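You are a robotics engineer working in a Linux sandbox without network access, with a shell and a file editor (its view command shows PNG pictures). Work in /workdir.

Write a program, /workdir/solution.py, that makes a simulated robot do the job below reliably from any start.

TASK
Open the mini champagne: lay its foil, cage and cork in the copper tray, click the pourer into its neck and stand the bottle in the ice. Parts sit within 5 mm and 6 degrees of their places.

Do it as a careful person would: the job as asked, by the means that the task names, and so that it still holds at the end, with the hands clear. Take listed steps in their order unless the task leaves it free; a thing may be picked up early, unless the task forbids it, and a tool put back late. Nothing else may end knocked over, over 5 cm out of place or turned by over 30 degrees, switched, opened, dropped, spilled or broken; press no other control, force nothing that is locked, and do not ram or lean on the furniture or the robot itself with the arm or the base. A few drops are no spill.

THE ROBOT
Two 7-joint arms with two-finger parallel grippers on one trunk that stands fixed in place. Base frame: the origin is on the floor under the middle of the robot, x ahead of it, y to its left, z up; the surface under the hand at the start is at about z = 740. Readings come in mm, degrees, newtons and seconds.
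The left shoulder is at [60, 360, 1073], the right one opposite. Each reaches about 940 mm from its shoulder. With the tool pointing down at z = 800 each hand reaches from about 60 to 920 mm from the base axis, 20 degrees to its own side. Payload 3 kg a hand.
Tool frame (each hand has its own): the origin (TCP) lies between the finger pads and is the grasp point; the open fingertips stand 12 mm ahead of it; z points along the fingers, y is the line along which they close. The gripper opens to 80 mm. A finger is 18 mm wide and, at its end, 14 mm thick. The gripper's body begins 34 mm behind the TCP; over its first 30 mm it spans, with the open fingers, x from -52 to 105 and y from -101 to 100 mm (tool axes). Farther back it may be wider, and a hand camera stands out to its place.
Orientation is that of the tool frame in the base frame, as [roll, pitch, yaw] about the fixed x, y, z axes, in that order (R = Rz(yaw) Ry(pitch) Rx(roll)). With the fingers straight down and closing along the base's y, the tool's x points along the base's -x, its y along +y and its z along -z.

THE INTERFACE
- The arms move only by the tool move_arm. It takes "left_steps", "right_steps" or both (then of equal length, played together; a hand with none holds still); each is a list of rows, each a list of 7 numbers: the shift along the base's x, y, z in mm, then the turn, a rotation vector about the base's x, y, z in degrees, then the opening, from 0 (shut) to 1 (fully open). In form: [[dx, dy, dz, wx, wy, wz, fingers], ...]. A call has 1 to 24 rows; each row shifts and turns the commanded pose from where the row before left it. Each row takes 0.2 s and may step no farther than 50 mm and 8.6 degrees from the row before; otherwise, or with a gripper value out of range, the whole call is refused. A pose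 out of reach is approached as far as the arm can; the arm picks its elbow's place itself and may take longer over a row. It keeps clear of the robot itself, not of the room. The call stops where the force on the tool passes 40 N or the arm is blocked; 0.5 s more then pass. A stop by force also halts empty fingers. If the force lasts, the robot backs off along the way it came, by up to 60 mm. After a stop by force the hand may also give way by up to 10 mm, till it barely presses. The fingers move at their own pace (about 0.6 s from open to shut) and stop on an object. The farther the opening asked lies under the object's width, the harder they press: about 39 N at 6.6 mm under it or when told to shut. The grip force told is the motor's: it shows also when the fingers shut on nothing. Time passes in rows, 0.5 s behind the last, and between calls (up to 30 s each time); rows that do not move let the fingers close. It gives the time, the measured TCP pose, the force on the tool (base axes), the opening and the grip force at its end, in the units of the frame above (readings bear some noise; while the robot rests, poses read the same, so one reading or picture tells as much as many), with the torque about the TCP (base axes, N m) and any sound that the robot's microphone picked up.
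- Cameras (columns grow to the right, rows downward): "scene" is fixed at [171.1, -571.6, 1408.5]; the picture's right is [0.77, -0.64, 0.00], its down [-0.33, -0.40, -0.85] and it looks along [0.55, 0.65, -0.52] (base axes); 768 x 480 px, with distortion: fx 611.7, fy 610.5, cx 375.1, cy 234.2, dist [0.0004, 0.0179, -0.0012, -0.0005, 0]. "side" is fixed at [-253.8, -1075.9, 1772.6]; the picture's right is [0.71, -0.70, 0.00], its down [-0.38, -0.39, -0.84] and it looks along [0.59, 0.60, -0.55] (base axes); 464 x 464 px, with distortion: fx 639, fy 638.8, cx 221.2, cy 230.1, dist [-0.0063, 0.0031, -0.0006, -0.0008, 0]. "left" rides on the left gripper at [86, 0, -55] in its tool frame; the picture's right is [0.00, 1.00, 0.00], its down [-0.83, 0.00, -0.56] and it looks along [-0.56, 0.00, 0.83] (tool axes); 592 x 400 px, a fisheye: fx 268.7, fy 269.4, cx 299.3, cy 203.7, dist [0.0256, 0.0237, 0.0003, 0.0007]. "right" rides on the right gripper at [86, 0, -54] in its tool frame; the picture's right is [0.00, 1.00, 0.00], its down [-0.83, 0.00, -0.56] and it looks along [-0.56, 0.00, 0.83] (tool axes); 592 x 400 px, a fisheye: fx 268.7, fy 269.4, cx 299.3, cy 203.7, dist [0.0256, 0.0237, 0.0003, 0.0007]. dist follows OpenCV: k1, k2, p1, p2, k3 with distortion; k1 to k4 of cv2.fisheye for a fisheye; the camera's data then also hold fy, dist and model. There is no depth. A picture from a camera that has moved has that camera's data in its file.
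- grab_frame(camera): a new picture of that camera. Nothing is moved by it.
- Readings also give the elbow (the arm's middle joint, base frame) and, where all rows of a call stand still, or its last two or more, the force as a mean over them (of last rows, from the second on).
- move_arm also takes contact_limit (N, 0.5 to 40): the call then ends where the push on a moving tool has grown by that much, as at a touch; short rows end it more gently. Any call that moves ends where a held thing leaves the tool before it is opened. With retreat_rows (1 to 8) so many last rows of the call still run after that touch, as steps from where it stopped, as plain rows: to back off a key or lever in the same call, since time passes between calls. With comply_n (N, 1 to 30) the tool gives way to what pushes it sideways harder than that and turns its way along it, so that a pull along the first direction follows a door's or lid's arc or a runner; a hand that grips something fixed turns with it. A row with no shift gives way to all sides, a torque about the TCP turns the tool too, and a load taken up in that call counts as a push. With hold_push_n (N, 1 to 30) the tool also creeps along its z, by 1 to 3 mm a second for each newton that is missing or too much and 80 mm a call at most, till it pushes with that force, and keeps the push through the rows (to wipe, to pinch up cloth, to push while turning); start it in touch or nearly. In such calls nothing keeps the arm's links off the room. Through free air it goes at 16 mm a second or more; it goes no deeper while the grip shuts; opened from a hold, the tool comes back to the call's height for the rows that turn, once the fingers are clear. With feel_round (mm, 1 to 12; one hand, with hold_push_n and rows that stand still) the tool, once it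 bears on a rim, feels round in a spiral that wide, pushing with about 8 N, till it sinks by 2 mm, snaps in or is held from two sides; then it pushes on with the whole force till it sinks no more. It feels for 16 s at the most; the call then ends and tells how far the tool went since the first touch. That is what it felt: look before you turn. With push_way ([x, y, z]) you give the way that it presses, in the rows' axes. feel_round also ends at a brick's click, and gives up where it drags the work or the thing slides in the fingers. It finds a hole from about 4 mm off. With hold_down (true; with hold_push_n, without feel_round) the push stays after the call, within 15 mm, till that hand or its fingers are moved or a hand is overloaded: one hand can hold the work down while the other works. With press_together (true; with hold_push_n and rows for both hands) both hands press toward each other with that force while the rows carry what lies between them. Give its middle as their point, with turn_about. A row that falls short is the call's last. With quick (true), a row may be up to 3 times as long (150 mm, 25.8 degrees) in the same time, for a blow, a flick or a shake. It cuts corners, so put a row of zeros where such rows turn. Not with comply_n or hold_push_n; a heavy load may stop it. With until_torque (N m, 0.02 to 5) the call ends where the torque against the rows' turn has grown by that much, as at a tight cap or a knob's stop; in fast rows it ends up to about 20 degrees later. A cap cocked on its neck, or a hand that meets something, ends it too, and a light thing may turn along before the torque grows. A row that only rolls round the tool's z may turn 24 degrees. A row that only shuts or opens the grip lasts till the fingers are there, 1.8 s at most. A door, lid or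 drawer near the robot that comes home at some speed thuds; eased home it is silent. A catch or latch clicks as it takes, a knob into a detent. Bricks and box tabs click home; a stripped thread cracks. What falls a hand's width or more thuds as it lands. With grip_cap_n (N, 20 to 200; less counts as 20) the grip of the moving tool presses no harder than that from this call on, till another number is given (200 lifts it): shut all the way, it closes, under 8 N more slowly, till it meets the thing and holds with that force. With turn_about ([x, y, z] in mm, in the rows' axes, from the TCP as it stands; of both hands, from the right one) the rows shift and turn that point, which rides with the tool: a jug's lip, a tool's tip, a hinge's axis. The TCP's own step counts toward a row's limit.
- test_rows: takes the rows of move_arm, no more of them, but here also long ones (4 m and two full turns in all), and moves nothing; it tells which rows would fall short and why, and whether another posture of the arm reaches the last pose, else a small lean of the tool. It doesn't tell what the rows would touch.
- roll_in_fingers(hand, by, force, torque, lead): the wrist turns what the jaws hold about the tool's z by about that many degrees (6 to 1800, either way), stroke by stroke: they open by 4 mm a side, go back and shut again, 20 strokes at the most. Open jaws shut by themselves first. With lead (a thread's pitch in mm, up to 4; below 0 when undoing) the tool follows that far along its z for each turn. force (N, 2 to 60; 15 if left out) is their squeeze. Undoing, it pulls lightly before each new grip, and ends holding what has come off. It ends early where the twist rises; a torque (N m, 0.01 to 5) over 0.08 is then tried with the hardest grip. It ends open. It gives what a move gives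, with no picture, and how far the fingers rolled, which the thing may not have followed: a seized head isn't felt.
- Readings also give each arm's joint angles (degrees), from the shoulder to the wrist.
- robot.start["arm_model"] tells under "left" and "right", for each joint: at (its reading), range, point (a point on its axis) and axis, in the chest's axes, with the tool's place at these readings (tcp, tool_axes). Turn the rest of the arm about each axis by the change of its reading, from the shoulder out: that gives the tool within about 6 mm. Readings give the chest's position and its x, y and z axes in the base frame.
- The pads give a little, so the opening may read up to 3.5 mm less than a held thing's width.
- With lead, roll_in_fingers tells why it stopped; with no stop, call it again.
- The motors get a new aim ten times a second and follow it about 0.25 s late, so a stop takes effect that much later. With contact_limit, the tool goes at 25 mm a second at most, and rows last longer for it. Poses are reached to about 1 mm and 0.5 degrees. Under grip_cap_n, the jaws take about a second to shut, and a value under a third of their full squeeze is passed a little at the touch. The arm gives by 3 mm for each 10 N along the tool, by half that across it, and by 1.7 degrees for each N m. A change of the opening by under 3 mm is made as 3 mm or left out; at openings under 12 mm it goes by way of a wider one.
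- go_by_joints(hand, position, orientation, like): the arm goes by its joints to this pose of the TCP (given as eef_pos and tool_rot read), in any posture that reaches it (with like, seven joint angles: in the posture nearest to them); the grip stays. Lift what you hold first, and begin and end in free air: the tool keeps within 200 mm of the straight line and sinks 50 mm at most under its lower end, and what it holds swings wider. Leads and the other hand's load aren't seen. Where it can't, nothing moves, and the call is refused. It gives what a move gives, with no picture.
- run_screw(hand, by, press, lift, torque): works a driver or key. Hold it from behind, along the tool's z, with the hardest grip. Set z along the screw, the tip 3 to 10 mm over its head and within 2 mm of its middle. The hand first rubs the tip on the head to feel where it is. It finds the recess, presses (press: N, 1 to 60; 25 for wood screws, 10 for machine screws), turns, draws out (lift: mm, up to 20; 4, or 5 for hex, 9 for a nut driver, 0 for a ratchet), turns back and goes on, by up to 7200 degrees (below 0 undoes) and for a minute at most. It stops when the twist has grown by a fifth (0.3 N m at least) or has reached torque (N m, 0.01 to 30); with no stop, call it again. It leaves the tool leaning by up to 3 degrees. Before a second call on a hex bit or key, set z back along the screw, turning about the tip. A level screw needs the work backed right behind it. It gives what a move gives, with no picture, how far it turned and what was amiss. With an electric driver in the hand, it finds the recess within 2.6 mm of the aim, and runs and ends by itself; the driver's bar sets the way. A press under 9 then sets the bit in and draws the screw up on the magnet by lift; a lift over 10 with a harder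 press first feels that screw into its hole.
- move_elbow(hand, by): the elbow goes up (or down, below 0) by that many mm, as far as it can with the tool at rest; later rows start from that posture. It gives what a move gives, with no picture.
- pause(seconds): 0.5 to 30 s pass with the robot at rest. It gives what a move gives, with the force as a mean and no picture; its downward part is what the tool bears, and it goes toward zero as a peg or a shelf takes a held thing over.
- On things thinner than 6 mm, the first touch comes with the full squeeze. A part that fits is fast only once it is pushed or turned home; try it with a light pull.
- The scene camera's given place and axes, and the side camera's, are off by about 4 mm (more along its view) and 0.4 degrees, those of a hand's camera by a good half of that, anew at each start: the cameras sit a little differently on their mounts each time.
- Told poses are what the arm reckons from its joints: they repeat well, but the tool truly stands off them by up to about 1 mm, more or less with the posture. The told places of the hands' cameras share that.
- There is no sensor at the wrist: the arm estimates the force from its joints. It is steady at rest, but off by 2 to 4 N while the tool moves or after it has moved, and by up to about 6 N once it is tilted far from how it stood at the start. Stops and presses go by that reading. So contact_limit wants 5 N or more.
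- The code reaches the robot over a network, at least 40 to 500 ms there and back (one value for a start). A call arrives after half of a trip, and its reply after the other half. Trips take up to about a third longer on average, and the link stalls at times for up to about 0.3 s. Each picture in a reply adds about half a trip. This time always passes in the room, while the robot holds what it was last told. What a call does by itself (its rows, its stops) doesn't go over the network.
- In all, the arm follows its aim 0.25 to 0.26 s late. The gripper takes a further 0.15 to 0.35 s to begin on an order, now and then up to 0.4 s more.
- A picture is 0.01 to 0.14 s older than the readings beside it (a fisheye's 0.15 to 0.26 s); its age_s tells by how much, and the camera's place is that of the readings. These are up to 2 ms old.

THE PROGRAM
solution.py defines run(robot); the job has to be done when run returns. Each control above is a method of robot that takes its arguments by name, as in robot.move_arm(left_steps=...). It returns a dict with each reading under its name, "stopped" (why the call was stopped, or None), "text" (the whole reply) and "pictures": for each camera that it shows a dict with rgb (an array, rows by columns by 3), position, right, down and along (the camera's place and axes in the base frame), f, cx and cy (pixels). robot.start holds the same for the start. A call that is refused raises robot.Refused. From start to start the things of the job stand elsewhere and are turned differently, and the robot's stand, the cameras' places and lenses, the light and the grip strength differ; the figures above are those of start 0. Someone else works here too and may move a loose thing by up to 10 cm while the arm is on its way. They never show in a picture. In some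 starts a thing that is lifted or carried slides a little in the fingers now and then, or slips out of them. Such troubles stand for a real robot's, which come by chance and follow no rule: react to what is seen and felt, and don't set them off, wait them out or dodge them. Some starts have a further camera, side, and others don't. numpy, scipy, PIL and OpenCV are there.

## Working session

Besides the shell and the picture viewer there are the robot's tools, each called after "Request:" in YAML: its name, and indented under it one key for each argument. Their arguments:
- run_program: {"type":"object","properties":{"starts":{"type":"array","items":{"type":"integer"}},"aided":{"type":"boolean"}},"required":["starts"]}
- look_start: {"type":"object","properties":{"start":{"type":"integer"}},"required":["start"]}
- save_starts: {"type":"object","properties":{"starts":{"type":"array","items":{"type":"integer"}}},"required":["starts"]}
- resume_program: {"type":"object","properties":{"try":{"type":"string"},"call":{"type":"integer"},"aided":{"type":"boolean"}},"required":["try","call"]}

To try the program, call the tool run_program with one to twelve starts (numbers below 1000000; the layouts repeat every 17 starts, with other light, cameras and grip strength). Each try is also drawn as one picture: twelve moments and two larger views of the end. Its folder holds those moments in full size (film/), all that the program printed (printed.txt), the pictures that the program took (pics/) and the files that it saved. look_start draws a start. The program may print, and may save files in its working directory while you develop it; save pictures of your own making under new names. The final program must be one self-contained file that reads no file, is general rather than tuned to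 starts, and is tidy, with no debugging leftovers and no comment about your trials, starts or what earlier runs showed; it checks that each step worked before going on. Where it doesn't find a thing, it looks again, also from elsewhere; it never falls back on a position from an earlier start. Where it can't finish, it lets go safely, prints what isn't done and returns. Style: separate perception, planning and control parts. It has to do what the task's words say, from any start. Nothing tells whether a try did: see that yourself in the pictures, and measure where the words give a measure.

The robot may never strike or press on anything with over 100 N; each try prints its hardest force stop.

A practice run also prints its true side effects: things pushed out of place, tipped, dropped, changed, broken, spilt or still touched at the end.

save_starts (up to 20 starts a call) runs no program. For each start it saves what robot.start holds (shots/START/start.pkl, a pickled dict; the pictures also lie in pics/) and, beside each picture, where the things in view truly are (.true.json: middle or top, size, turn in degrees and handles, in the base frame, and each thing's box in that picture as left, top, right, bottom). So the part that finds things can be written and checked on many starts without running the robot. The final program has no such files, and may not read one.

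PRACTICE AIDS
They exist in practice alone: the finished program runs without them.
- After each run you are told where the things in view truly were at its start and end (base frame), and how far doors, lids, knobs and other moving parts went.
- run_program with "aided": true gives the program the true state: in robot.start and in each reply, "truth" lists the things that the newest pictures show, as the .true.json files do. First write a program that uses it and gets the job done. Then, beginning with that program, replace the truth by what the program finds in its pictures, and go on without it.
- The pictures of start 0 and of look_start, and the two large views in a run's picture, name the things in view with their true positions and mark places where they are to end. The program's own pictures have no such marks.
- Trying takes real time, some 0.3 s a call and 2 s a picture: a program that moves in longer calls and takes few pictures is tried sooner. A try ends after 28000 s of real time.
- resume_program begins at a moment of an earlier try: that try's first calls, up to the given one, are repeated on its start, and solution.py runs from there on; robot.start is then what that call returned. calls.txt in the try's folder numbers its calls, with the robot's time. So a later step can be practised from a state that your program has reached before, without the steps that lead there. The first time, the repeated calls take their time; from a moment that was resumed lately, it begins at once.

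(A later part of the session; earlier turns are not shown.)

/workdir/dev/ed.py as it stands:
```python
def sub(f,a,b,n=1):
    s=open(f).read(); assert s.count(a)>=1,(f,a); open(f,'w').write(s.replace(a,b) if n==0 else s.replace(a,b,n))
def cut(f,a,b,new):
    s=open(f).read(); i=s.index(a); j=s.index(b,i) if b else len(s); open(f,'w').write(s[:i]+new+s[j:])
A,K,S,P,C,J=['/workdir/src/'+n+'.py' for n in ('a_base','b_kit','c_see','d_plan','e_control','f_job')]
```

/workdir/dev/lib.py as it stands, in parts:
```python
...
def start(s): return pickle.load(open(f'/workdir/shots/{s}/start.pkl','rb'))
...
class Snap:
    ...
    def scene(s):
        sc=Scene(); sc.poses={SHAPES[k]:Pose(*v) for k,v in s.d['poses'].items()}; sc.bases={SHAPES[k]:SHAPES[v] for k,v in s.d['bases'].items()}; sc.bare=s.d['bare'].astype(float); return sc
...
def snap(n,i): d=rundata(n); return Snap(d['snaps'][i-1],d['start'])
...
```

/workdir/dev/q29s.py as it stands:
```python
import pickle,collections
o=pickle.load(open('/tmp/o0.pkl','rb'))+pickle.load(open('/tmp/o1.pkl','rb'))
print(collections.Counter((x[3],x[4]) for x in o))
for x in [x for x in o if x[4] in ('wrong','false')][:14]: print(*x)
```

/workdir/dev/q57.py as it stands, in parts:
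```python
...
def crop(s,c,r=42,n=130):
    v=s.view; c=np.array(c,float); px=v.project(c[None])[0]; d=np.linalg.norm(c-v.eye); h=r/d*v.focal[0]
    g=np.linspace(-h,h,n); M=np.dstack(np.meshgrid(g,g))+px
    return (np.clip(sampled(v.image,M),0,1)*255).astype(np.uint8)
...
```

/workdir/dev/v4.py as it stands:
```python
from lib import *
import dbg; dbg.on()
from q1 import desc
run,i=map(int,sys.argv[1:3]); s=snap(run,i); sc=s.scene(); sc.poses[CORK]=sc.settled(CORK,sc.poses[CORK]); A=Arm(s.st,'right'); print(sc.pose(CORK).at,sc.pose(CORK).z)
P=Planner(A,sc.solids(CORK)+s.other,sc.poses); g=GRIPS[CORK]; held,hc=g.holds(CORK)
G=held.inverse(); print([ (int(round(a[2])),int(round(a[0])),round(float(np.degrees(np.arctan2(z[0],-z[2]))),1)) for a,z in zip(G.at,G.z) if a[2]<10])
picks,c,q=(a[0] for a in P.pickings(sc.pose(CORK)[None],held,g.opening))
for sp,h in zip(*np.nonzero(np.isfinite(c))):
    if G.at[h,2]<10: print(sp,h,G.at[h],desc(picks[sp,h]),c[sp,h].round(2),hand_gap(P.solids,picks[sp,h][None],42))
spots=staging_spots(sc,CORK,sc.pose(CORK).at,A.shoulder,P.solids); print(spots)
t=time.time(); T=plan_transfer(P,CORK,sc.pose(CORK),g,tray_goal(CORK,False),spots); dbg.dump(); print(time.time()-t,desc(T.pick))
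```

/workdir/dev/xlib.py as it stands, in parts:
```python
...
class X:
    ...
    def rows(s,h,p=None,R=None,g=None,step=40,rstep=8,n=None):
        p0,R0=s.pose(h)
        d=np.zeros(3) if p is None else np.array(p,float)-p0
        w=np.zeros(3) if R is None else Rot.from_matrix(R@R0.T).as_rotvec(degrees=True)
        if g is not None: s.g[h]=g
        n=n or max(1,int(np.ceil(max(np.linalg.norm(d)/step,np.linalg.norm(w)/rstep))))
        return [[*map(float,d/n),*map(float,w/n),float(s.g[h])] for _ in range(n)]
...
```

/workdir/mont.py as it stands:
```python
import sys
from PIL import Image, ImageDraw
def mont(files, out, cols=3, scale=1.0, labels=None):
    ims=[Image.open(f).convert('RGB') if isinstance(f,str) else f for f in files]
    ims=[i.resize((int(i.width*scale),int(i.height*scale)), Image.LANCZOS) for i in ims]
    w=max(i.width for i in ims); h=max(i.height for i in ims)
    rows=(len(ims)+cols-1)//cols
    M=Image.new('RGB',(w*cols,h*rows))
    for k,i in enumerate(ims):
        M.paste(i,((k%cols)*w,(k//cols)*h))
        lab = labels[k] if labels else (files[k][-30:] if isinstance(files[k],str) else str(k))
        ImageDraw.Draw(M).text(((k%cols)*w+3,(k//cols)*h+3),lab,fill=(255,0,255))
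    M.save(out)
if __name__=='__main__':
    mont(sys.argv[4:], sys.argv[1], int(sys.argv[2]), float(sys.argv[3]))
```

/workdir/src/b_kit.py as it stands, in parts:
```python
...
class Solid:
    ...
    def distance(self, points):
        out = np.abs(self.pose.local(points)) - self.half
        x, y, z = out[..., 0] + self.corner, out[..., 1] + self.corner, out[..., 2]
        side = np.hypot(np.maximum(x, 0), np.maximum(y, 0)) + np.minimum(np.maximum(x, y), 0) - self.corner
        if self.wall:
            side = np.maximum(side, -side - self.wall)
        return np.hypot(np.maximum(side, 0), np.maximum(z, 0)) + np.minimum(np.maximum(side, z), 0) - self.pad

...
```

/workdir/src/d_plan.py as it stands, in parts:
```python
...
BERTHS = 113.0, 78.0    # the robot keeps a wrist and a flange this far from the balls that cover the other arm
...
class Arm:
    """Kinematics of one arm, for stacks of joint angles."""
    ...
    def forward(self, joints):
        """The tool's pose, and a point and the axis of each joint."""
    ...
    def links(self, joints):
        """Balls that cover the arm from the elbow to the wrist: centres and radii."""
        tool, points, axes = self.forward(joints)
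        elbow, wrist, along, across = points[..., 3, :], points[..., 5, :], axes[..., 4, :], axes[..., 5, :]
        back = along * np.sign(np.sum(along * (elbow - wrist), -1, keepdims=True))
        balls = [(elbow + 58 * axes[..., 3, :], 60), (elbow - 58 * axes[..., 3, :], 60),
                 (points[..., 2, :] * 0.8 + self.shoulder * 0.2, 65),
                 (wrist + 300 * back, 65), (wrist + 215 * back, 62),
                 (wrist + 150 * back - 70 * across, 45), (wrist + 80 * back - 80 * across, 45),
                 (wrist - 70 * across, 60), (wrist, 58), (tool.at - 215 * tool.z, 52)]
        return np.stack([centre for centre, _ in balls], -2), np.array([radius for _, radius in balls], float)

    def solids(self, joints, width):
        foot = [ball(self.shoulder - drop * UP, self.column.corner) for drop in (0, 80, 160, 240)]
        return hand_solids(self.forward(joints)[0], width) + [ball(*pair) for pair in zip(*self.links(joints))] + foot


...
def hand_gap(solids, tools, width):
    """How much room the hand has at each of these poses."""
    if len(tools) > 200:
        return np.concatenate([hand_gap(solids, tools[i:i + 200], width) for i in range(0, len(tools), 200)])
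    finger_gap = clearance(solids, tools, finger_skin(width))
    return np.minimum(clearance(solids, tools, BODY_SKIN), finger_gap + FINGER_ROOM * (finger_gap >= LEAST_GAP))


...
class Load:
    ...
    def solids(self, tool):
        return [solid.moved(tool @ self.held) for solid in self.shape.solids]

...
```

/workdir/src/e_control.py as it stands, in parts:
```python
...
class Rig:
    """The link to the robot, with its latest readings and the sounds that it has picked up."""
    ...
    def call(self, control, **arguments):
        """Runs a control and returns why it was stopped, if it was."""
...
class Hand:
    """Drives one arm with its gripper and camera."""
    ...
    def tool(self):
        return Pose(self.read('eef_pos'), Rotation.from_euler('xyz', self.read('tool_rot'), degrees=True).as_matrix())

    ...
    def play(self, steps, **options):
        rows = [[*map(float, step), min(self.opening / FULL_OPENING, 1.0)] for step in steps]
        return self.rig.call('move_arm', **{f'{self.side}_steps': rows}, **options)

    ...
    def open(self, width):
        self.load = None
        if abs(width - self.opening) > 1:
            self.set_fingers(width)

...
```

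View /workdir/runs/077_start194/film/09_286s.png

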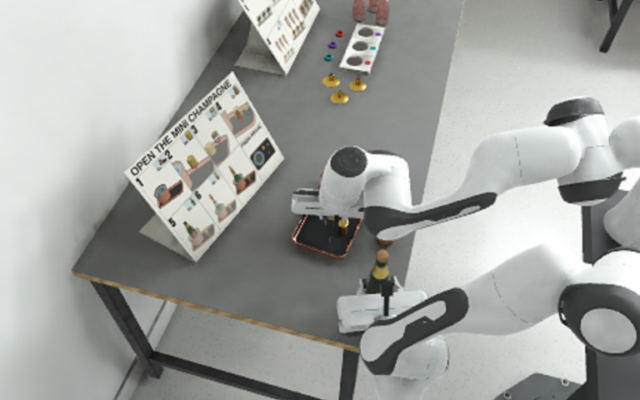

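```bash
cd /workdir/dev && export OMP_NUM_THREADS=1 OPENBLAS_NUM_THREADS=1 && cat > /tmp/a.py <<'E'
import sys; sys.path.insert(0,'/workdir/dev')
from lib import *
s=snap((77,194),21)
r=s.d['reading']
R,L=Arm(s.st,'right'),Arm(s.st,'left')
ql=np.array(r['left_joint angles']); print('left',ql,r['left_eef_pos'],r['left_elbow'])
ls=L.solids(ql,r['left_width'])
for q in ([44,69,-42,52,25,64,91],[42,74,-40,50,26,60,93],[41,73,-37,49,23,60,95]):
    q=np.array(q,float)
    c,rad=R.links(q)
    t,p,a=R.forward(q)
    print(t.at, 'elbow',p[3],'wrist',p[5])
    D=np.array([so.distance(c) for so in ls])
    print(' min dist per right ball',(D.min(0)-rad).round(0), D.argmin(0))
    print(' berths',[( i,(so.distance(c[-2:])-BERTHS).round(0)) for i,so in enumerate(ls) if so.pad and (so.distance(c[-2:])-BERTHS).min()<80])
    print(' column',(R.column.distance(c)-rad).round(0))
    print(' hand gap',hand_gap(ls,t[None],28))
print(len(ls),[ (i,so.pad) for i,so in enumerate(ls)])
print(L.links(ql)[0])
E
python3 /tmp/a.py
```

```text
left [ 42.4  53.7 -29.1 109.  138.8  90.4  30.9] [669.5, 40.3, 823.2] [307.0, 188.9, 1202.1]
[814.02 -79.49 873.3 ] elbow [ 326.4  -179.52 1129.16] wrist [ 694.2   -58.7  1062.48]
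 min dist per right ball [173. 246. 216. 141. 144. 241. 252. 211. 149. 178.] [13 13 13 15 15 15  6  6  6  6]
 berths []
 column [149. 138.  51. 249. 325. 388. 452. 512. 522. 614.]
 hand gap [35.]
[817.3  -83.61 817.97] elbow [ 334.21 -184.5  1099.5 ] wrist [ 697.31  -66.24 1007.39]
 min dist per right ball [189. 254. 218. 148. 158. 249. 227. 189. 122. 149.] [13 13 13 15 15  6  6  6  6  6]
 berths []
 column [150. 144.  56. 253. 329. 392. 455. 513. 522. 614.]
 hand gap [35.]
[817.24 -72.83 824.96] elbow [ 335.22 -186.58 1102.53] wrist [ 696.65  -60.44 1014.39]
 min dist per right ball [187. 258. 221. 150. 157. 248. 227. 187. 121. 147.] [13 13 13 15 15 16  6  6  6  6]
 berths []
 column [150. 144.  55. 252. 329. 394. 457. 516. 524. 616.]
 hand gap [35.]
26 [(0, 0.0), (1, 0.0), (2, 0.0), (3, 0.0), (4, 0.0), (5, 0.0), (6, 0.0), (7, 0.0), (8, 0.0), (9, 0.0), (10, 0.0), (11, 0.0), (12, np.float64(60.0)), (13, np.float64(60.0)), (14, np.float64(65.0)), (15, np.float64(65.0)), (16, np.float64(62.0)), (17, np.float64(45.0)), (18, np.float64(45.0)), (19, np.float64(60.0)), (20, np.float64(58.0)), (21, np.float64(52.0)), (22, 122), (23, 122), (24, 122), (25, 122)]
[[ 328.55  237.84 1224.82]
 [ 284.88  140.47 1179.34]
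 [ 210.48  222.63 1222.79]
 [ 412.27  162.73 1157.19]
 [ 452.85  178.61 1084.21]
 [ 540.33  211.42 1064.29]
 [ 581.82  227.45 1009.32]
 [ 611.95  239.44  935.51]
 [ 555.52  218.77  899.63]
 [ 595.    242.13  824.09]]
```

```bash
cd /workdir/dev && export OMP_NUM_THREADS=1 OPENBLAS_NUM_THREADS=1 && cat > /tmp/a.py <<'E'
import sys; sys.path.insert(0,'/workdir/dev')
from lib import *
s=snap((77,194),21)
r=s.d['reading']
R,L=Arm(s.st,'right'),Arm(s.st,'left')
sc=s.scene()
print({k.name:v.at for k,v in sc.poses.items()}, {k.name:v.name for k,v in sc.bases.items()})
so=sc.solids()
for q in ([44,69,-42,52,25,64,91],[42,74,-40,50,26,60,93],[41,73,-37,49,23,60,95]):
    q=np.array(q,float)
    c,rad=R.links(q)
    t,p,a=R.forward(q)
    D=np.array([x.distance(c) for x in so])
    print(' min dist per right ball',(D.min(0)-rad).round(0), D.argmin(0))
    print(c[-4:])
for i in (21,22,24,26,30,40):
    try:
        s=snap((77,194),i); r=s.d['reading']; print(i,r['left_eef_pos'],r['left_force'],r['left_moment'],[ (t['name'],t.get('middle',t.get('top'))) for t in s.truth if 'bottle' in t['name'] or 'cork' in t['name']])
    except Exception as e: print(e)
E
python3 /tmp/a.py; cd ..; cat runs/077_start194/printed.txt | tail -8 | cut -c1-300; sed -n 138,143p runs/077_start194/calls.txt | cut -c1-400
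```

```text
{'leaflet': array([1077.48, -145.47,  740.  ]), 'stand': array([ 683.43, -142.09,  740.  ]), 'tray': array([ 832.07, -179.58,  740.  ]), 'bottle': array([670.38,  38.89, 740.19]), 'foil': array([ 801.05, -137.07,  744.  ])} {'cork': 'bottle', 'pourer': 'stand'}
 min dist per right ball [358. 397. 467. 288. 216. 224. 193. 144.  86. 122.] [24 24 24 24 24 24 24 24 24 24]
[[ 640.43 -146.24 1109.86]
 [ 712.3  -123.7  1081.12]
 [ 694.2   -58.7  1062.48]
 [ 776.28  -30.92 1079.32]]
 min dist per right ball [347. 379. 451. 262. 188. 197. 167. 121.  55.  91.] [24 24 24 24 24 24 24 24 24 24]
[[ 646.03 -153.03 1058.75]
 [ 716.06 -131.27 1025.26]
 [ 697.31  -66.24 1007.39]
 [ 779.12  -37.86 1024.55]]
 min dist per right ball [348. 380. 453. 266. 192. 199. 167. 119.  54.  90.] [24 24 24 24 24 24 24 24 24 24]
[[ 647.78 -149.06 1064.96]
 [ 717.2  -125.07 1031.73]
 [ 696.65  -60.44 1014.39]
 [ 777.62  -29.92 1031.87]]
string indices must be integers, not 'str'
string indices must be integers, not 'str'
string indices must be integers, not 'str'
string indices must be integers, not 'str'
string indices must be integers, not 'str'
string indices must be integers, not 'str'
Trying again, since the cage met something on its way down.
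Trying again, since the cage met something on its way down.
Trying again, since the cage met something on its way down.
Trying again, since the cage met something on its way down.
Stopped, since the cage does not get to its place. Not done: lay the cage in the tray; lay the cork in the tray; click the pourer into the neck; put right what has been moved in the tray; stand the bottle in the ice; see that the pourer still holds; see that the parts are in place; move the hands cl
calls 233 pictures 40 cpu 61s time 386s
rss 276
SCORE foil 0.8/z765/t0 cage 433.6/z757/t0 cork 256.0/z931/t0 bottle 314.6/z835/t0 yaws -3 -121 pourer z777
138 255.6 s grab_frame
139 256.6 s move_arm
140 260.1 s move_arm
141 261.8 s move_arm
142 263.1 s move_arm
143 264.1 s move_arm
```

```bash
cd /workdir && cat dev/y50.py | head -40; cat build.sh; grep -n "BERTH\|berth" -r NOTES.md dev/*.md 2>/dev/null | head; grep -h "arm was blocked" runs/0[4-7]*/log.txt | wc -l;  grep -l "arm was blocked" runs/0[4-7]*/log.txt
```

```text
class Arm:
    def __init__(self, *a): self.shunned = []
def show(tag, rig):
    r = rig.reading; T = {t['name']: t for t in r.get('truth') or []}
    print(tag, r.get('right_eef_pos'), 'F', r.get('right_force'), 'w', r.get('right_width'), r.get('right_grip_force'), rig.sounds,
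          *[f"| {n[:4]} {T[n]['centre']} y{T[n].get('yaw')} t{T[n].get('tilt')}" for n in ('gold foil', 'wire cage') if n in T])
    rig.sounds = ''
def run(robot):
    rig = Rig(robot); rig.call('pause', seconds=0.5); h = Hand(rig, 'right'); h.opening = 0
    pick = Pose((621.0, 147.2, 943.7), h.tool.axes); show('start', rig)
    for f in (8, 11, 14, 18):
        h.play([STILL] * 10, hold_push_n=f, push_way=[0, 0, -1]); s = 'snap' in rig.sounds; show(f'push {f}', rig)
        if s: break
    h.ease(); h.set_fingers(54); show('open', rig)
    h.move_to(pick, 5); h.settle(pick); h.grip_lightly(35.4); show('gripped', rig)
    for k in range(8): h.play([shift_row(2 * UP)] * 4); show('up', rig)
    rig.picture('right')
#!/bin/bash
# build.sh [dev]: concatenates src/*.py (and the dev tail) into solution.py
cd /workdir; cat src/*.py > solution.py; [ "$1" = dev ] && cat dev/tail.py >> solution.py; [ -n "$2" ] && cat "$2" >> solution.py
python -c "import ast;ast.parse(open('solution.py').read())" && wc -l solution.py
10
runs/077_start194/log.txt
```

```bash
cd /workdir && cat > dev/y60.py <<'E'
class Arm:
    def __init__(self, *a): self.shunned = []
def run(robot):
    rig = Rig(robot); rig.call('pause', seconds=0.5); h = Hand(rig, 'right'); h.opening = 0
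    print(rig.reading['text'])
    def test(rows):
        r = robot.test_rows(right_steps=[[*map(float, x), 0.0] for x in rows]); print(rows[0], len(rows), r['text'][:900], [k for k in r])
    test([[0, 0, -5, 0, 0, 0]] * 20)
    test([[0, 0, -100, 0, 0, 0]])
    for d in ((0, -10, 0), (0, -20, 0), (0, -40, 0), (20, 0, 0), (-20, 0, 0), (0, 20, 0)):
        test([[*d, 0, 0, 0]] + [[0, 0, -5, 0, 0, 0]] * 20)
    h.play([[0, 0, -5, 0, 0, 0]] * 20, contact_limit=7)
    print(rig.reading['text'])
E
./build.sh dev dev/y60.py
```

```text
2588 solution.py
```

Request:
resume_program:
  try: "077_start194"
  call: 139
  aided: true

```text
start 194: the program crashed; ended at 258 s after 1 calls; force stops 0; side effects: mini is still touched; mini cage is still touched; picture: runs/078_start194/film.png
truly, at the start (base frame, mm): chiller tray middle [873.0, -170.0, 788.0], turned 61.0 degrees; mini champagne bottle middle [709.0, 62.0, 835.0], turned -32.0 degrees; gold foil middle [709.0, 62.0, 932.0], turned -32.0 degrees; copper pourer middle [685.0, -140.0, 777.0], turned -90.0 degrees
truly, at the end (base frame, mm): chiller tray middle [831.0, -179.0, 788.0], turned 84.0 degrees; mini champagne bottle middle [670.0, 40.0, 835.0], turned -38.0 degrees; gold foil middle [801.0, -136.0, 765.0], turned -57.0 degrees; wire cage middle [816.0, -83.0, 863.0], turned 85.0 degrees; small cork middle [670.0, 40.0, 931.0], turned -38.0 degrees; copper pourer middle [685.0, -140.0, 777.0], turned -90.0 degrees; bottle leaflet middle [1174.0, -164.0, 873.0], turned -104.0 degrees
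Traceback (most recent call last):
  File "solution.py", line 2579, in run
    rig = Rig(robot); rig.call('pause', seconds=0.5); h = Hand(rig, 'right'); h.opening = 0
                      ~~~~~~~~^^^^^^^^^^^^^^^^^^^^^^
  File "solution.py", line 2504, in _c
    _watch(self.reading)
    ~~~~~~^^^^^^^^^^^^^^
  File "solution.py", line 2491, in _watch
    hands = [h for h in (job.left, job.right) if h.load and h.load.shape.name == n and h.holding]
                         ^^^^^^^^
AttributeError: 'NoneType' object has no attribute 'left'
```

```bash
cd /workdir && ./build.sh && cat dev/y60.py >> solution.py
```

```text
2468 solution.py
```

Request:
resume_program:
  try: "077_start194"
  call: 139
  aided: true

```text
start 194: the program ran to its end; ended at 262 s after 10 calls; force stops 0; side effects: mini is still touched; mini cage is still touched; mini cork is still touched; picture: runs/079_start194/film.png
truly, at the start (base frame, mm): chiller tray middle [873.0, -170.0, 788.0], turned 61.0 degrees; mini champagne bottle middle [709.0, 62.0, 835.0], turned -32.0 degrees; gold foil middle [709.0, 62.0, 932.0], turned -32.0 degrees; copper pourer middle [685.0, -140.0, 777.0], turned -90.0 degrees
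truly, at the end (base frame, mm): chiller tray middle [831.0, -179.0, 788.0], turned 84.0 degrees; mini champagne bottle middle [670.0, 41.0, 835.0], turned -38.0 degrees; gold foil middle [801.0, -136.0, 765.0], turned -57.0 degrees; wire cage middle [820.0, -79.0, 815.0], turned 85.0 degrees; small cork middle [670.0, 41.0, 931.0], turned -38.0 degrees; copper pourer middle [685.0, -140.0, 777.0], turned -90.0 degrees; bottle leaflet middle [1174.0, -164.0, 873.0], turned -104.0 degrees
8.9, 1202.0]
right_eef_pos: [814.7, -83.6, 874.9]
right_tool_rot: [173.6, 15.0, 103.8]
right_force: [-0.6, 0.6, 0.4]
right_mean force: [-0.48, 0.67, 0.49]
right_moment: [-0.16, -0.22, 0.07]
right_width: 28.6
right_grip_force: 33.8
right_joint angles: [43.8, 68.7, -42.0, 52.3, 25.2, 64.2, 91.2]
right_elbow: [327.2, -181.0, 1131.1]
chest position: [-0.0, -0.0, 1073.1]
chest axes: [[1.0, 0.0, 0.0], [0.0, 1.0, 0.0], [0.0, 0.0, 1.0]]
[0, 0, -5, 0, 0, 0] 20 every row is in reach ['stopped', 'text', 'every row is in reach', 'truth', 'pictures']
[0, 0, -100, 0, 0, 0] 1 every row is in reach ['stopped', 'text', 'every row is in reach', 'truth', 'pictures']
[0, -10, 0, 0, 0, 0] 21 every row is in reach ['stopped', 'text', 'every row is in reach', 'truth', 'pictures']
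[0, -20, 0, 0, 0, 0] 21 every row is in reach ['stopped', 'text', 'every row is in reach', 'truth', 'pictures']
[0, -40, 0, 0, 0, 0] 21 every row is in reach ['stopped', 'text', 'every row is in reach', 'truth', 'pictures']
[20, 0, 0, 0, 0, 0] 21 right hand would fall short: row 13, 18 (row 13: the arm is stretched; short by 6.0 mm and 0.0 degrees; no clear posture reaches the last pose from here; it does with the tool turned by [25.0, -14.0, 8.0] degrees about the base axes) ['stopped', 'text', 'right hand would fall short', 'truth', 'pictures']
[-20, 0, 0, 0, 0, 0] 21 every row is in reach ['stopped', 'text', 'every row is in reach', 'truth', 'pictures']
[0, 20, 0, 0, 0, 0] 21 every row is in reach ['stopped', 'text', 'every row is in reach', 'truth', 'pictures']
time: 262.2
left_eef_pos: [669.4, 41.0, 822.8]
left_tool_rot: [99.2, -89.8, 11.2]
left_force: [-2.5, 0.6, -5.3]
left_moment: [-0.55, -0.67, 0.08]
left_width: 55.6
left_grip_force: 34.1
left_joint angles: [42.2, 53.8, -29.0, 108.9, 138.9, 90.5, 31.0]
left_elbow: [307.1, 190.1, 1200.9]
right_eef_pos: [818.7, -79.3, 826.2]
right_tool_rot: [172.2, 14.3, 103.4]
right_force: [-1.3, 0.5, -1.0]
right_moment: [-0.07, -0.24, 0.18]
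right_width: 28.6
right_grip_force: 34.5
right_joint angles: [42.1, 73.4, -39.9, 49.9, 25.8, 59.9, 92.7]
right_elbow: [333.9, -184.0, 1102.0]
right joints allow a turn about the tool's z of: [30.0, -320.0]
the right forearm leant on something, up to 45 N
chest position: [-0.3, -0.1, 1073.1]
chest axes: [[1.0, 0.0, 0.0003], [0.0, 1.0, 0.0001], [-0.0003, -0.0001, 1.0]]
hardest press of base, trunk or arm so far: 45 N
stops so far: 1
stopped in row 15 (right hand): the arm was blocked; the commanded pose is now the measured one
```

```bash
cd /workdir/dev && export OMP_NUM_THREADS=1 OPENBLAS_NUM_THREADS=1 && cat > /tmp/a.py <<'E'
import sys; sys.path.insert(0,'/workdir/dev')
from lib import *
def proj(p,P):
    R=np.array([p['right'],p['down'],p['along']]); c=(P-np.array(p['position']))@R.T
    return np.stack([p['f']*c[...,0]/c[...,2]+p['cx'],p['f']*c[...,1]/c[...,2]+p['cy']],-1),c[...,2]
ims=[]
for s in (0,3,5,8):
    st=start(s)
    for h in ('left','right'):
        A=Arm(st,h); q=np.array(st[h+'_joint angles']); t,p,a=A.forward(q)
        if s==0: print(h,q,'\n',a,'\n',p)
    for cam in ('side','scene'):
        if cam not in st['pictures']: continue
        p=st['pictures'][cam]; im=cv2.resize(np.ascontiguousarray(p['rgb']),None,fx=2,fy=2)
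        for h in ('left','right'):
            A=Arm(st,h); c,r=A.links(np.array(st[h+'_joint angles'])); uv,d=proj(p,c)
            for u,dd,rr in zip(uv,d,r):
                if dd>50: cv2.circle(im,(int(2*u[0]),int(2*u[1])),int(2*rr*p['f']/dd),(255,0,0) if h=='left' else (0,160,0),1)
        Image.fromarray(im).save(f'/tmp/o_{s}_{cam}.png'); ims.append(f'/tmp/o_{s}_{cam}.png')
print(ims)
E
python3 /tmp/a.py; grep -rhi "leant" /workdir/runs/*/printed.txt /workdir/runs/*/log.txt | head
```

```text
left [  4.3  -6.4   2.7 110.    0.3  76.3   6.7] 
 [[ 0.    0.   -1.  ]
 [ 0.07  1.    0.  ]
 [ 0.11 -0.01 -0.99]
 [ 0.12  0.99  0.01]
 [-0.96  0.12  0.24]
 [ 0.12  0.99  0.  ]
 [-0.    0.    1.  ]] 
 [[  60.    360.   1073.  ]
 [  60.    360.   1073.  ]
 [  24.88  362.62 1387.08]
 [ 106.27  352.65 1396.23]
 [ 496.03  304.91 1386.07]
 [ 496.03  304.91 1386.07]
 [ 583.56  294.35 1279.18]]
right [ 10.7  -7.1   5.8 121.7   0.7  65.3  16.2] 
 [[ 0.    0.    1.  ]
 [-0.19  0.98  0.  ]
 [-0.12 -0.02  0.99]
 [-0.28  0.96 -0.01]
 [ 0.87  0.25 -0.42]
 [-0.28  0.96 -0.  ]
 [ 0.   -0.   -1.  ]] 
 [[  60.   -360.   1073.  ]
 [  60.   -360.   1073.  ]
 [  21.59 -367.25 1386.57]
 [ 100.06 -343.99 1396.73]
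 [ 468.13 -236.36 1311.69]
 [ 468.13 -236.36 1311.69]
 [ 552.81 -212.01 1204.77]]
['/tmp/o_0_side.png', '/tmp/o_0_scene.png', '/tmp/o_3_side.png', '/tmp/o_3_scene.png', '/tmp/o_5_side.png', '/tmp/o_5_scene.png', '/tmp/o_8_side.png', '/tmp/o_8_scene.png']
the right forearm leant on something, up to 45 N
```

View /tmp/o_0_side.png

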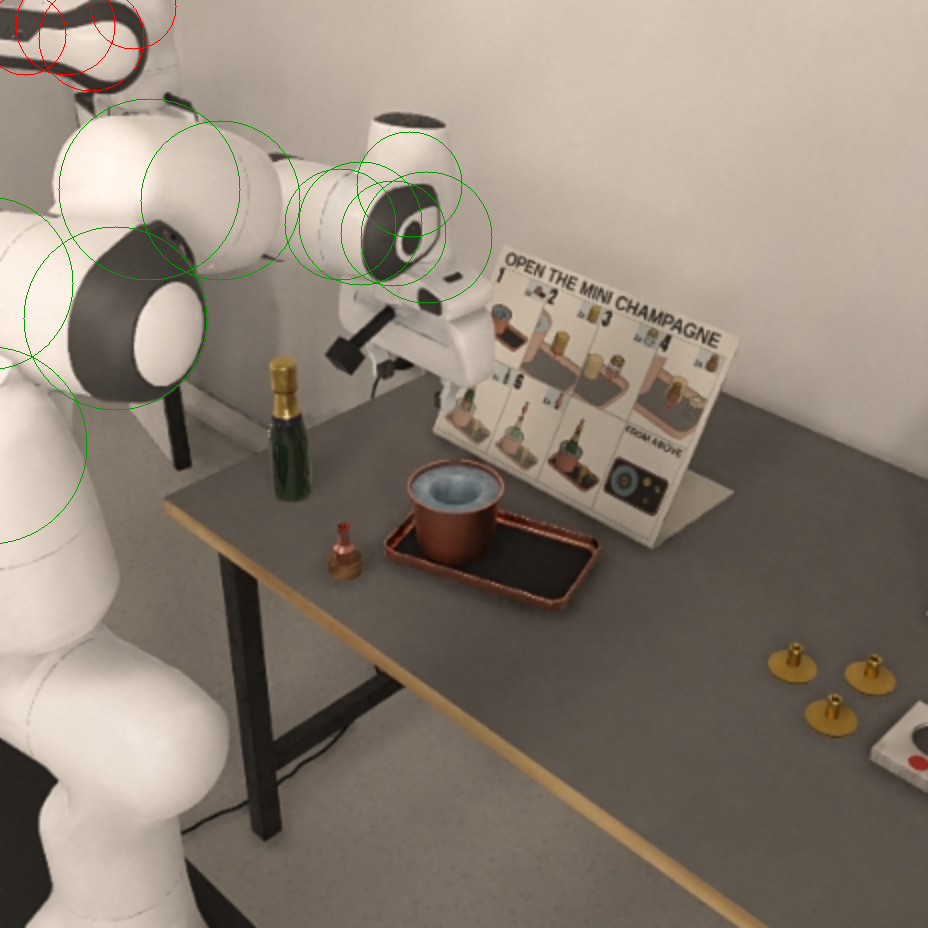

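View /tmp/o_0_scene.png

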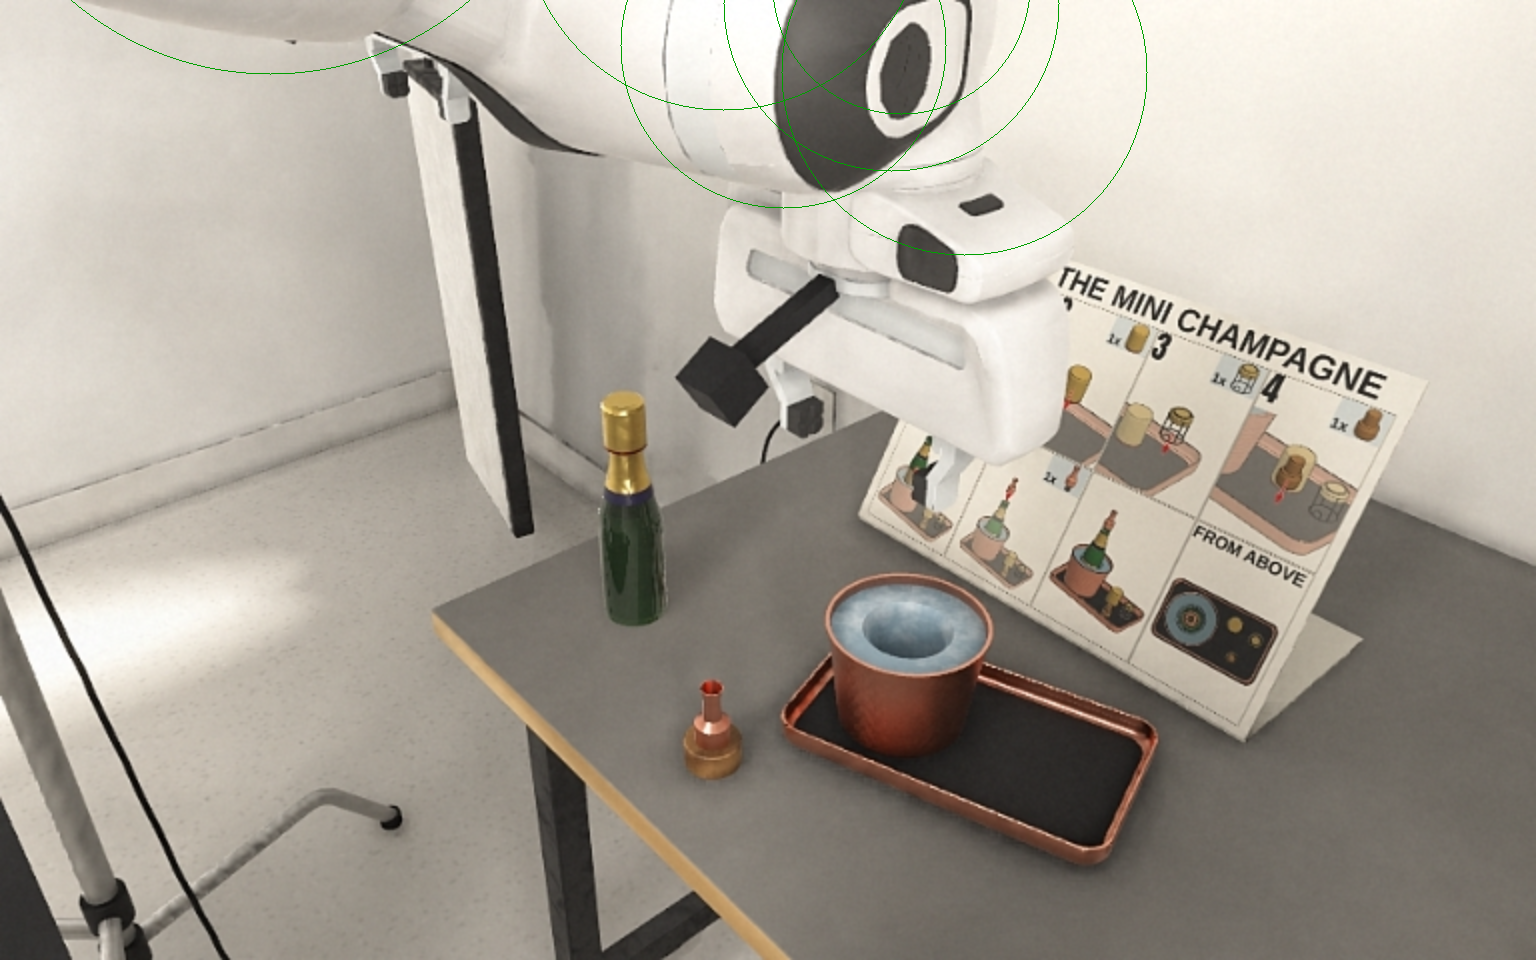

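```bash
cd /workdir/dev && export OMP_NUM_THREADS=1 OPENBLAS_NUM_THREADS=1 && grep -n "HAND_BODY" -A12 ../src/b_kit.py | head -50; ls -t *.py | head -40; grep -l "tray_in_reach\|plan_transfer" *.py
```

```text
168:HAND_BODY = [box((-17, -101, -52), (17, 101, -34)), box((-25, -101, -72), (25, 101, -52)),
169-             box((-32, -101, -110), (32, 101, -72)), box((-28, -95, -150), (28, 95, -110)),
170-             box((-52, -16, -81), (-25, 16, -45)), drum(44, -207, -108),
171-             Solid(Pose((91, 0, -67), CAMERA.axes), (14, 13, 14)),
172-             Solid(Pose((55, 0, -85), about(EY, -24)), (28, 5, 5))]
173-
174-
175-def fingers(width):
176-    return [box(*np.sort([(-9, side * (width / 2 + gap), z0), (9, side * (width / 2 + thick), z1)], axis=0))
177-            for side in (1, -1) for gap, thick, z0, z1 in ((0, 15, -12, 12), (6, 26, -34, -12))]
178-
179-
180-def hand_solids(tool, width):
181:    return [solid.moved(tool) for solid in HAND_BODY + fingers(width)]
182-
183-
184-def hand_frame(heading, tilt):
185-    """Tool axes that point down, tilted about the closing line towards `heading`.
186-
187-    The camera is on the side away from `heading`: underneath for a positive tilt.
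188-    """
189-    return about(UP, heading) @ about(EY, -np.asarray(tilt, float)) @ np.diag([-1.0, 1.0, -1.0])
190-
y60.py
e_.py
v_.py
y50.py
m2.py
m1.py
y46.py
tail.py
k4.py
k3.py
k2.py
k1.py
y45.py
q70.py
q69.py
q68.py
q67.py
q66.py
q65.py
q64.py
q63.py
q62.py
q61.py
q60.py
q57.py
drops.py
q56.py
y44.py
q55.py
q54.py
q53.py
y43.py
y42.py
q52.py
q51.py
yr.py
b1.py
mkres.py
q50.py
q29s.py
q1.py
q30.py
q5.py
q50.py
v4.py
```

```bash
cd /workdir/dev && export OMP_NUM_THREADS=1 OPENBLAS_NUM_THREADS=1 && cat > e_.py <<'E'
from ed import *
sub(P,"""        elbow, wrist, along, across = points[..., 3, :], points[..., 5, :], axes[..., 4, :], axes[..., 5, :]
        back = along * np.sign(np.sum(along * (elbow - wrist), -1, keepdims=True))
""","""        elbow, wrist, along = points[..., 3, :], points[..., 5, :], axes[..., 4, :]
        back = along * np.sign(np.sum(along * (elbow - wrist), -1, keepdims=True))
        aside = self.inward * axes[..., 5, :]   # the forearm is cranked; the arms are mirror images
""")
sub(P,"""                 (wrist + 150 * back - 70 * across, 45), (wrist + 80 * back - 80 * across, 45),
                 (wrist - 70 * across, 60), (wrist, 58), (tool.at - 215 * tool.z, 52)]""",
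"""                 (wrist + 150 * back + 70 * aside, 45), (wrist + 80 * back + 80 * aside, 45),
                 (wrist + 70 * aside, 60), (tool.at - 250 * tool.z, 48), (wrist, 58), (tool.at - 215 * tool.z, 52)]""")
E
python3 e_.py; python3 /tmp/a.py >/dev/null; cd /tmp; python3 - <<'E'
from PIL import Image
ims=[Image.open(f'/tmp/o_{s}_side.png').crop((0,0,700,560)) for s in (0,3,5,8)]
o=Image.new('RGB',(1400,1120))
for i,m in enumerate(ims): o.paste(m,(700*(i%2),560*(i//2)))
o.save('/tmp/o.png')
E
cd /workdir/dev; cat q50.py | head -70
```

```text
exec(open('lib.py').read())
s=snap((55,116),21); sc=s.scene(); arm=Arm(s.st,'right')
pose=sc.poses[CORK]; print(pose.at,pose.z,sc.poses[STAND].at)
pl=Planner(arm,sc.solids(CORK)+s.other,sc.poses); goal=tray_goal(CORK,False)
t0=time.time(); t=plan_transfer(pl,CORK,pose,GRIPS[CORK],goal,staging_spots(sc,CORK,pose.at,arm.shoulder,pl.solids)); print(time.time()-t0)
print(t and (t.cost,t.pick.at,t.pick.axes,t.load.grip,t.load.held.at))
```

View /tmp/o.png

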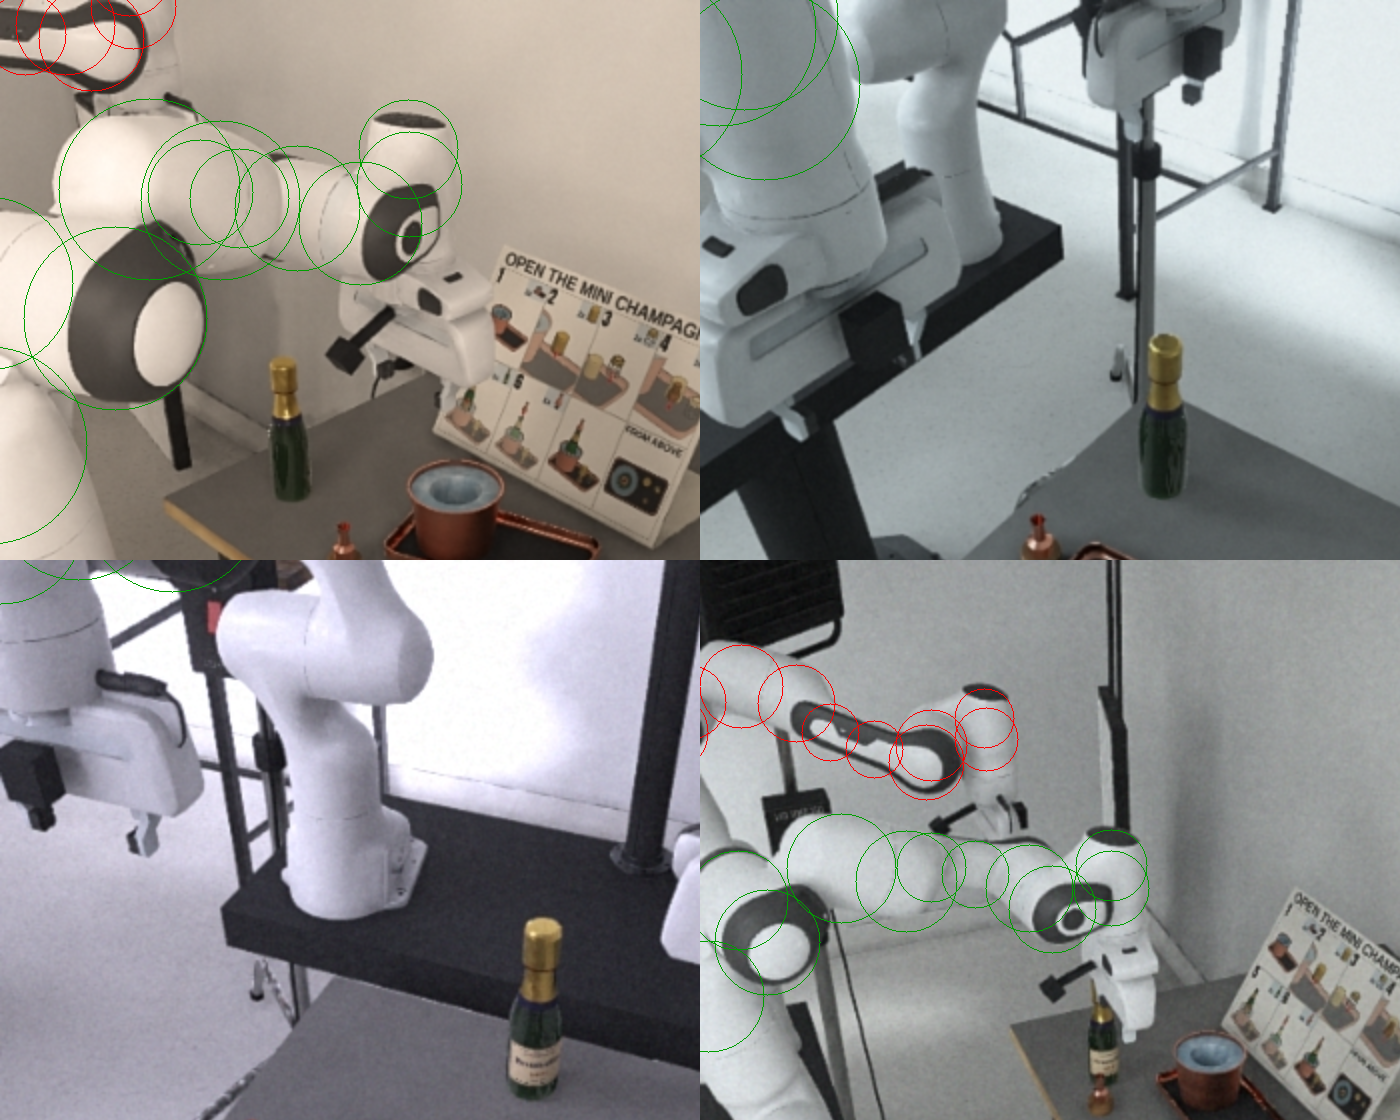

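```bash
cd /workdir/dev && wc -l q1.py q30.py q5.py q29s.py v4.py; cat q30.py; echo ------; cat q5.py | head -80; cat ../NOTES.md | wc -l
```

```text
  61 q1.py
  18 q30.py
  11 q5.py
   4 q29s.py
  11 v4.py
 105 total
exec(open('lib.py').read())
s=snap((48,113),35); sc=s.scene(); arm=Arm(s.st,'right')
pose=sc.poses[BOTTLE]; shape=sc.shape(BOTTLE)
pl=Planner(arm,sc.solids(BOTTLE)+s.other,sc.poses); goal=tray_goal(BOTTLE,True)
t=plan_transfer(pl,shape,pose,GRIPS[BOTTLE],goal,staging_spots(sc,BOTTLE,pose.at,arm.shoulder,pl.solids)); print(t.cost,t.pick.at,bearing(t.pick.axes[:,1])-90,t.posture,t.goal is goal)
pick=Pose([578.9,132.3,906.2],hand_frame(-57,-60)); load=Load(shape,pick.inverse()@pose,GRIPS[BOTTLE])
_f=Planner.follow
def f(self,joints,path,width,load=None,spare=0.):
    r=_f(self,joints,path,width,load,spare)
    if path:
        ps,c=self.arm.track(joints,path); T=join(path)
        print(len(path),round(T.at[:,2].max()),'cost',round(r[0],2),'track',round(c,2), '' if ps is None else (round(hand_gap(self.solids,T,width).min(),1),round(self.arm_gap(ps).min(),1),load and round(load.gap(self.solids,T).min(),1),ps[-1].round()))
    return r
Planner.follow=f
lifted=pick.shifted(25*UP); q=arm.approach(np.array([22,45,12,84,57,69,57.]),lifted,10)[0]; print('from',q,arm.low,arm.high)
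print(pl.placings(shape,load.held[None],goal,54)[1].ravel()[:3])
try: print(len(pl.delivery(q,lifted,load,goal)[1]))
except NoWay as e: print(e)
------
from q1 import *
import io,contextlib,lib
for s in map(int,sys.argv[1:]):
    with contextlib.redirect_stdout(io.StringIO()): st,sc=survey(s)
    A=Arm(st,'right'); T0=sc.poses[TRAY]; L=[]
    f=lib.filling_cost
    def g(a,so,t):
        c=f(a,so,t); L.append(f"{wrap(t.yaw-T0.yaw):.0f}/{level_distance(t.at,T0.at):.0f}/{wrap(bearing(t.at-T0.at)-bearing(A.shoulder-T0.at)):.0f}:{c:.1f}"); return c
    lib.filling_cost=g; t0=time.time(); p=tray_in_reach(sc,A); lib.filling_cost=f
    T=p is not None and Planner(A,sc.solids(TRAY),sc.poses).tow(T0,p)
    print(s,f'{time.time()-t0:.0f}s',*L,'->',p is not None and wrap(p.yaw-T0.yaw).round(),T and f'{T.cost:.1f}',flush=True)
24
```

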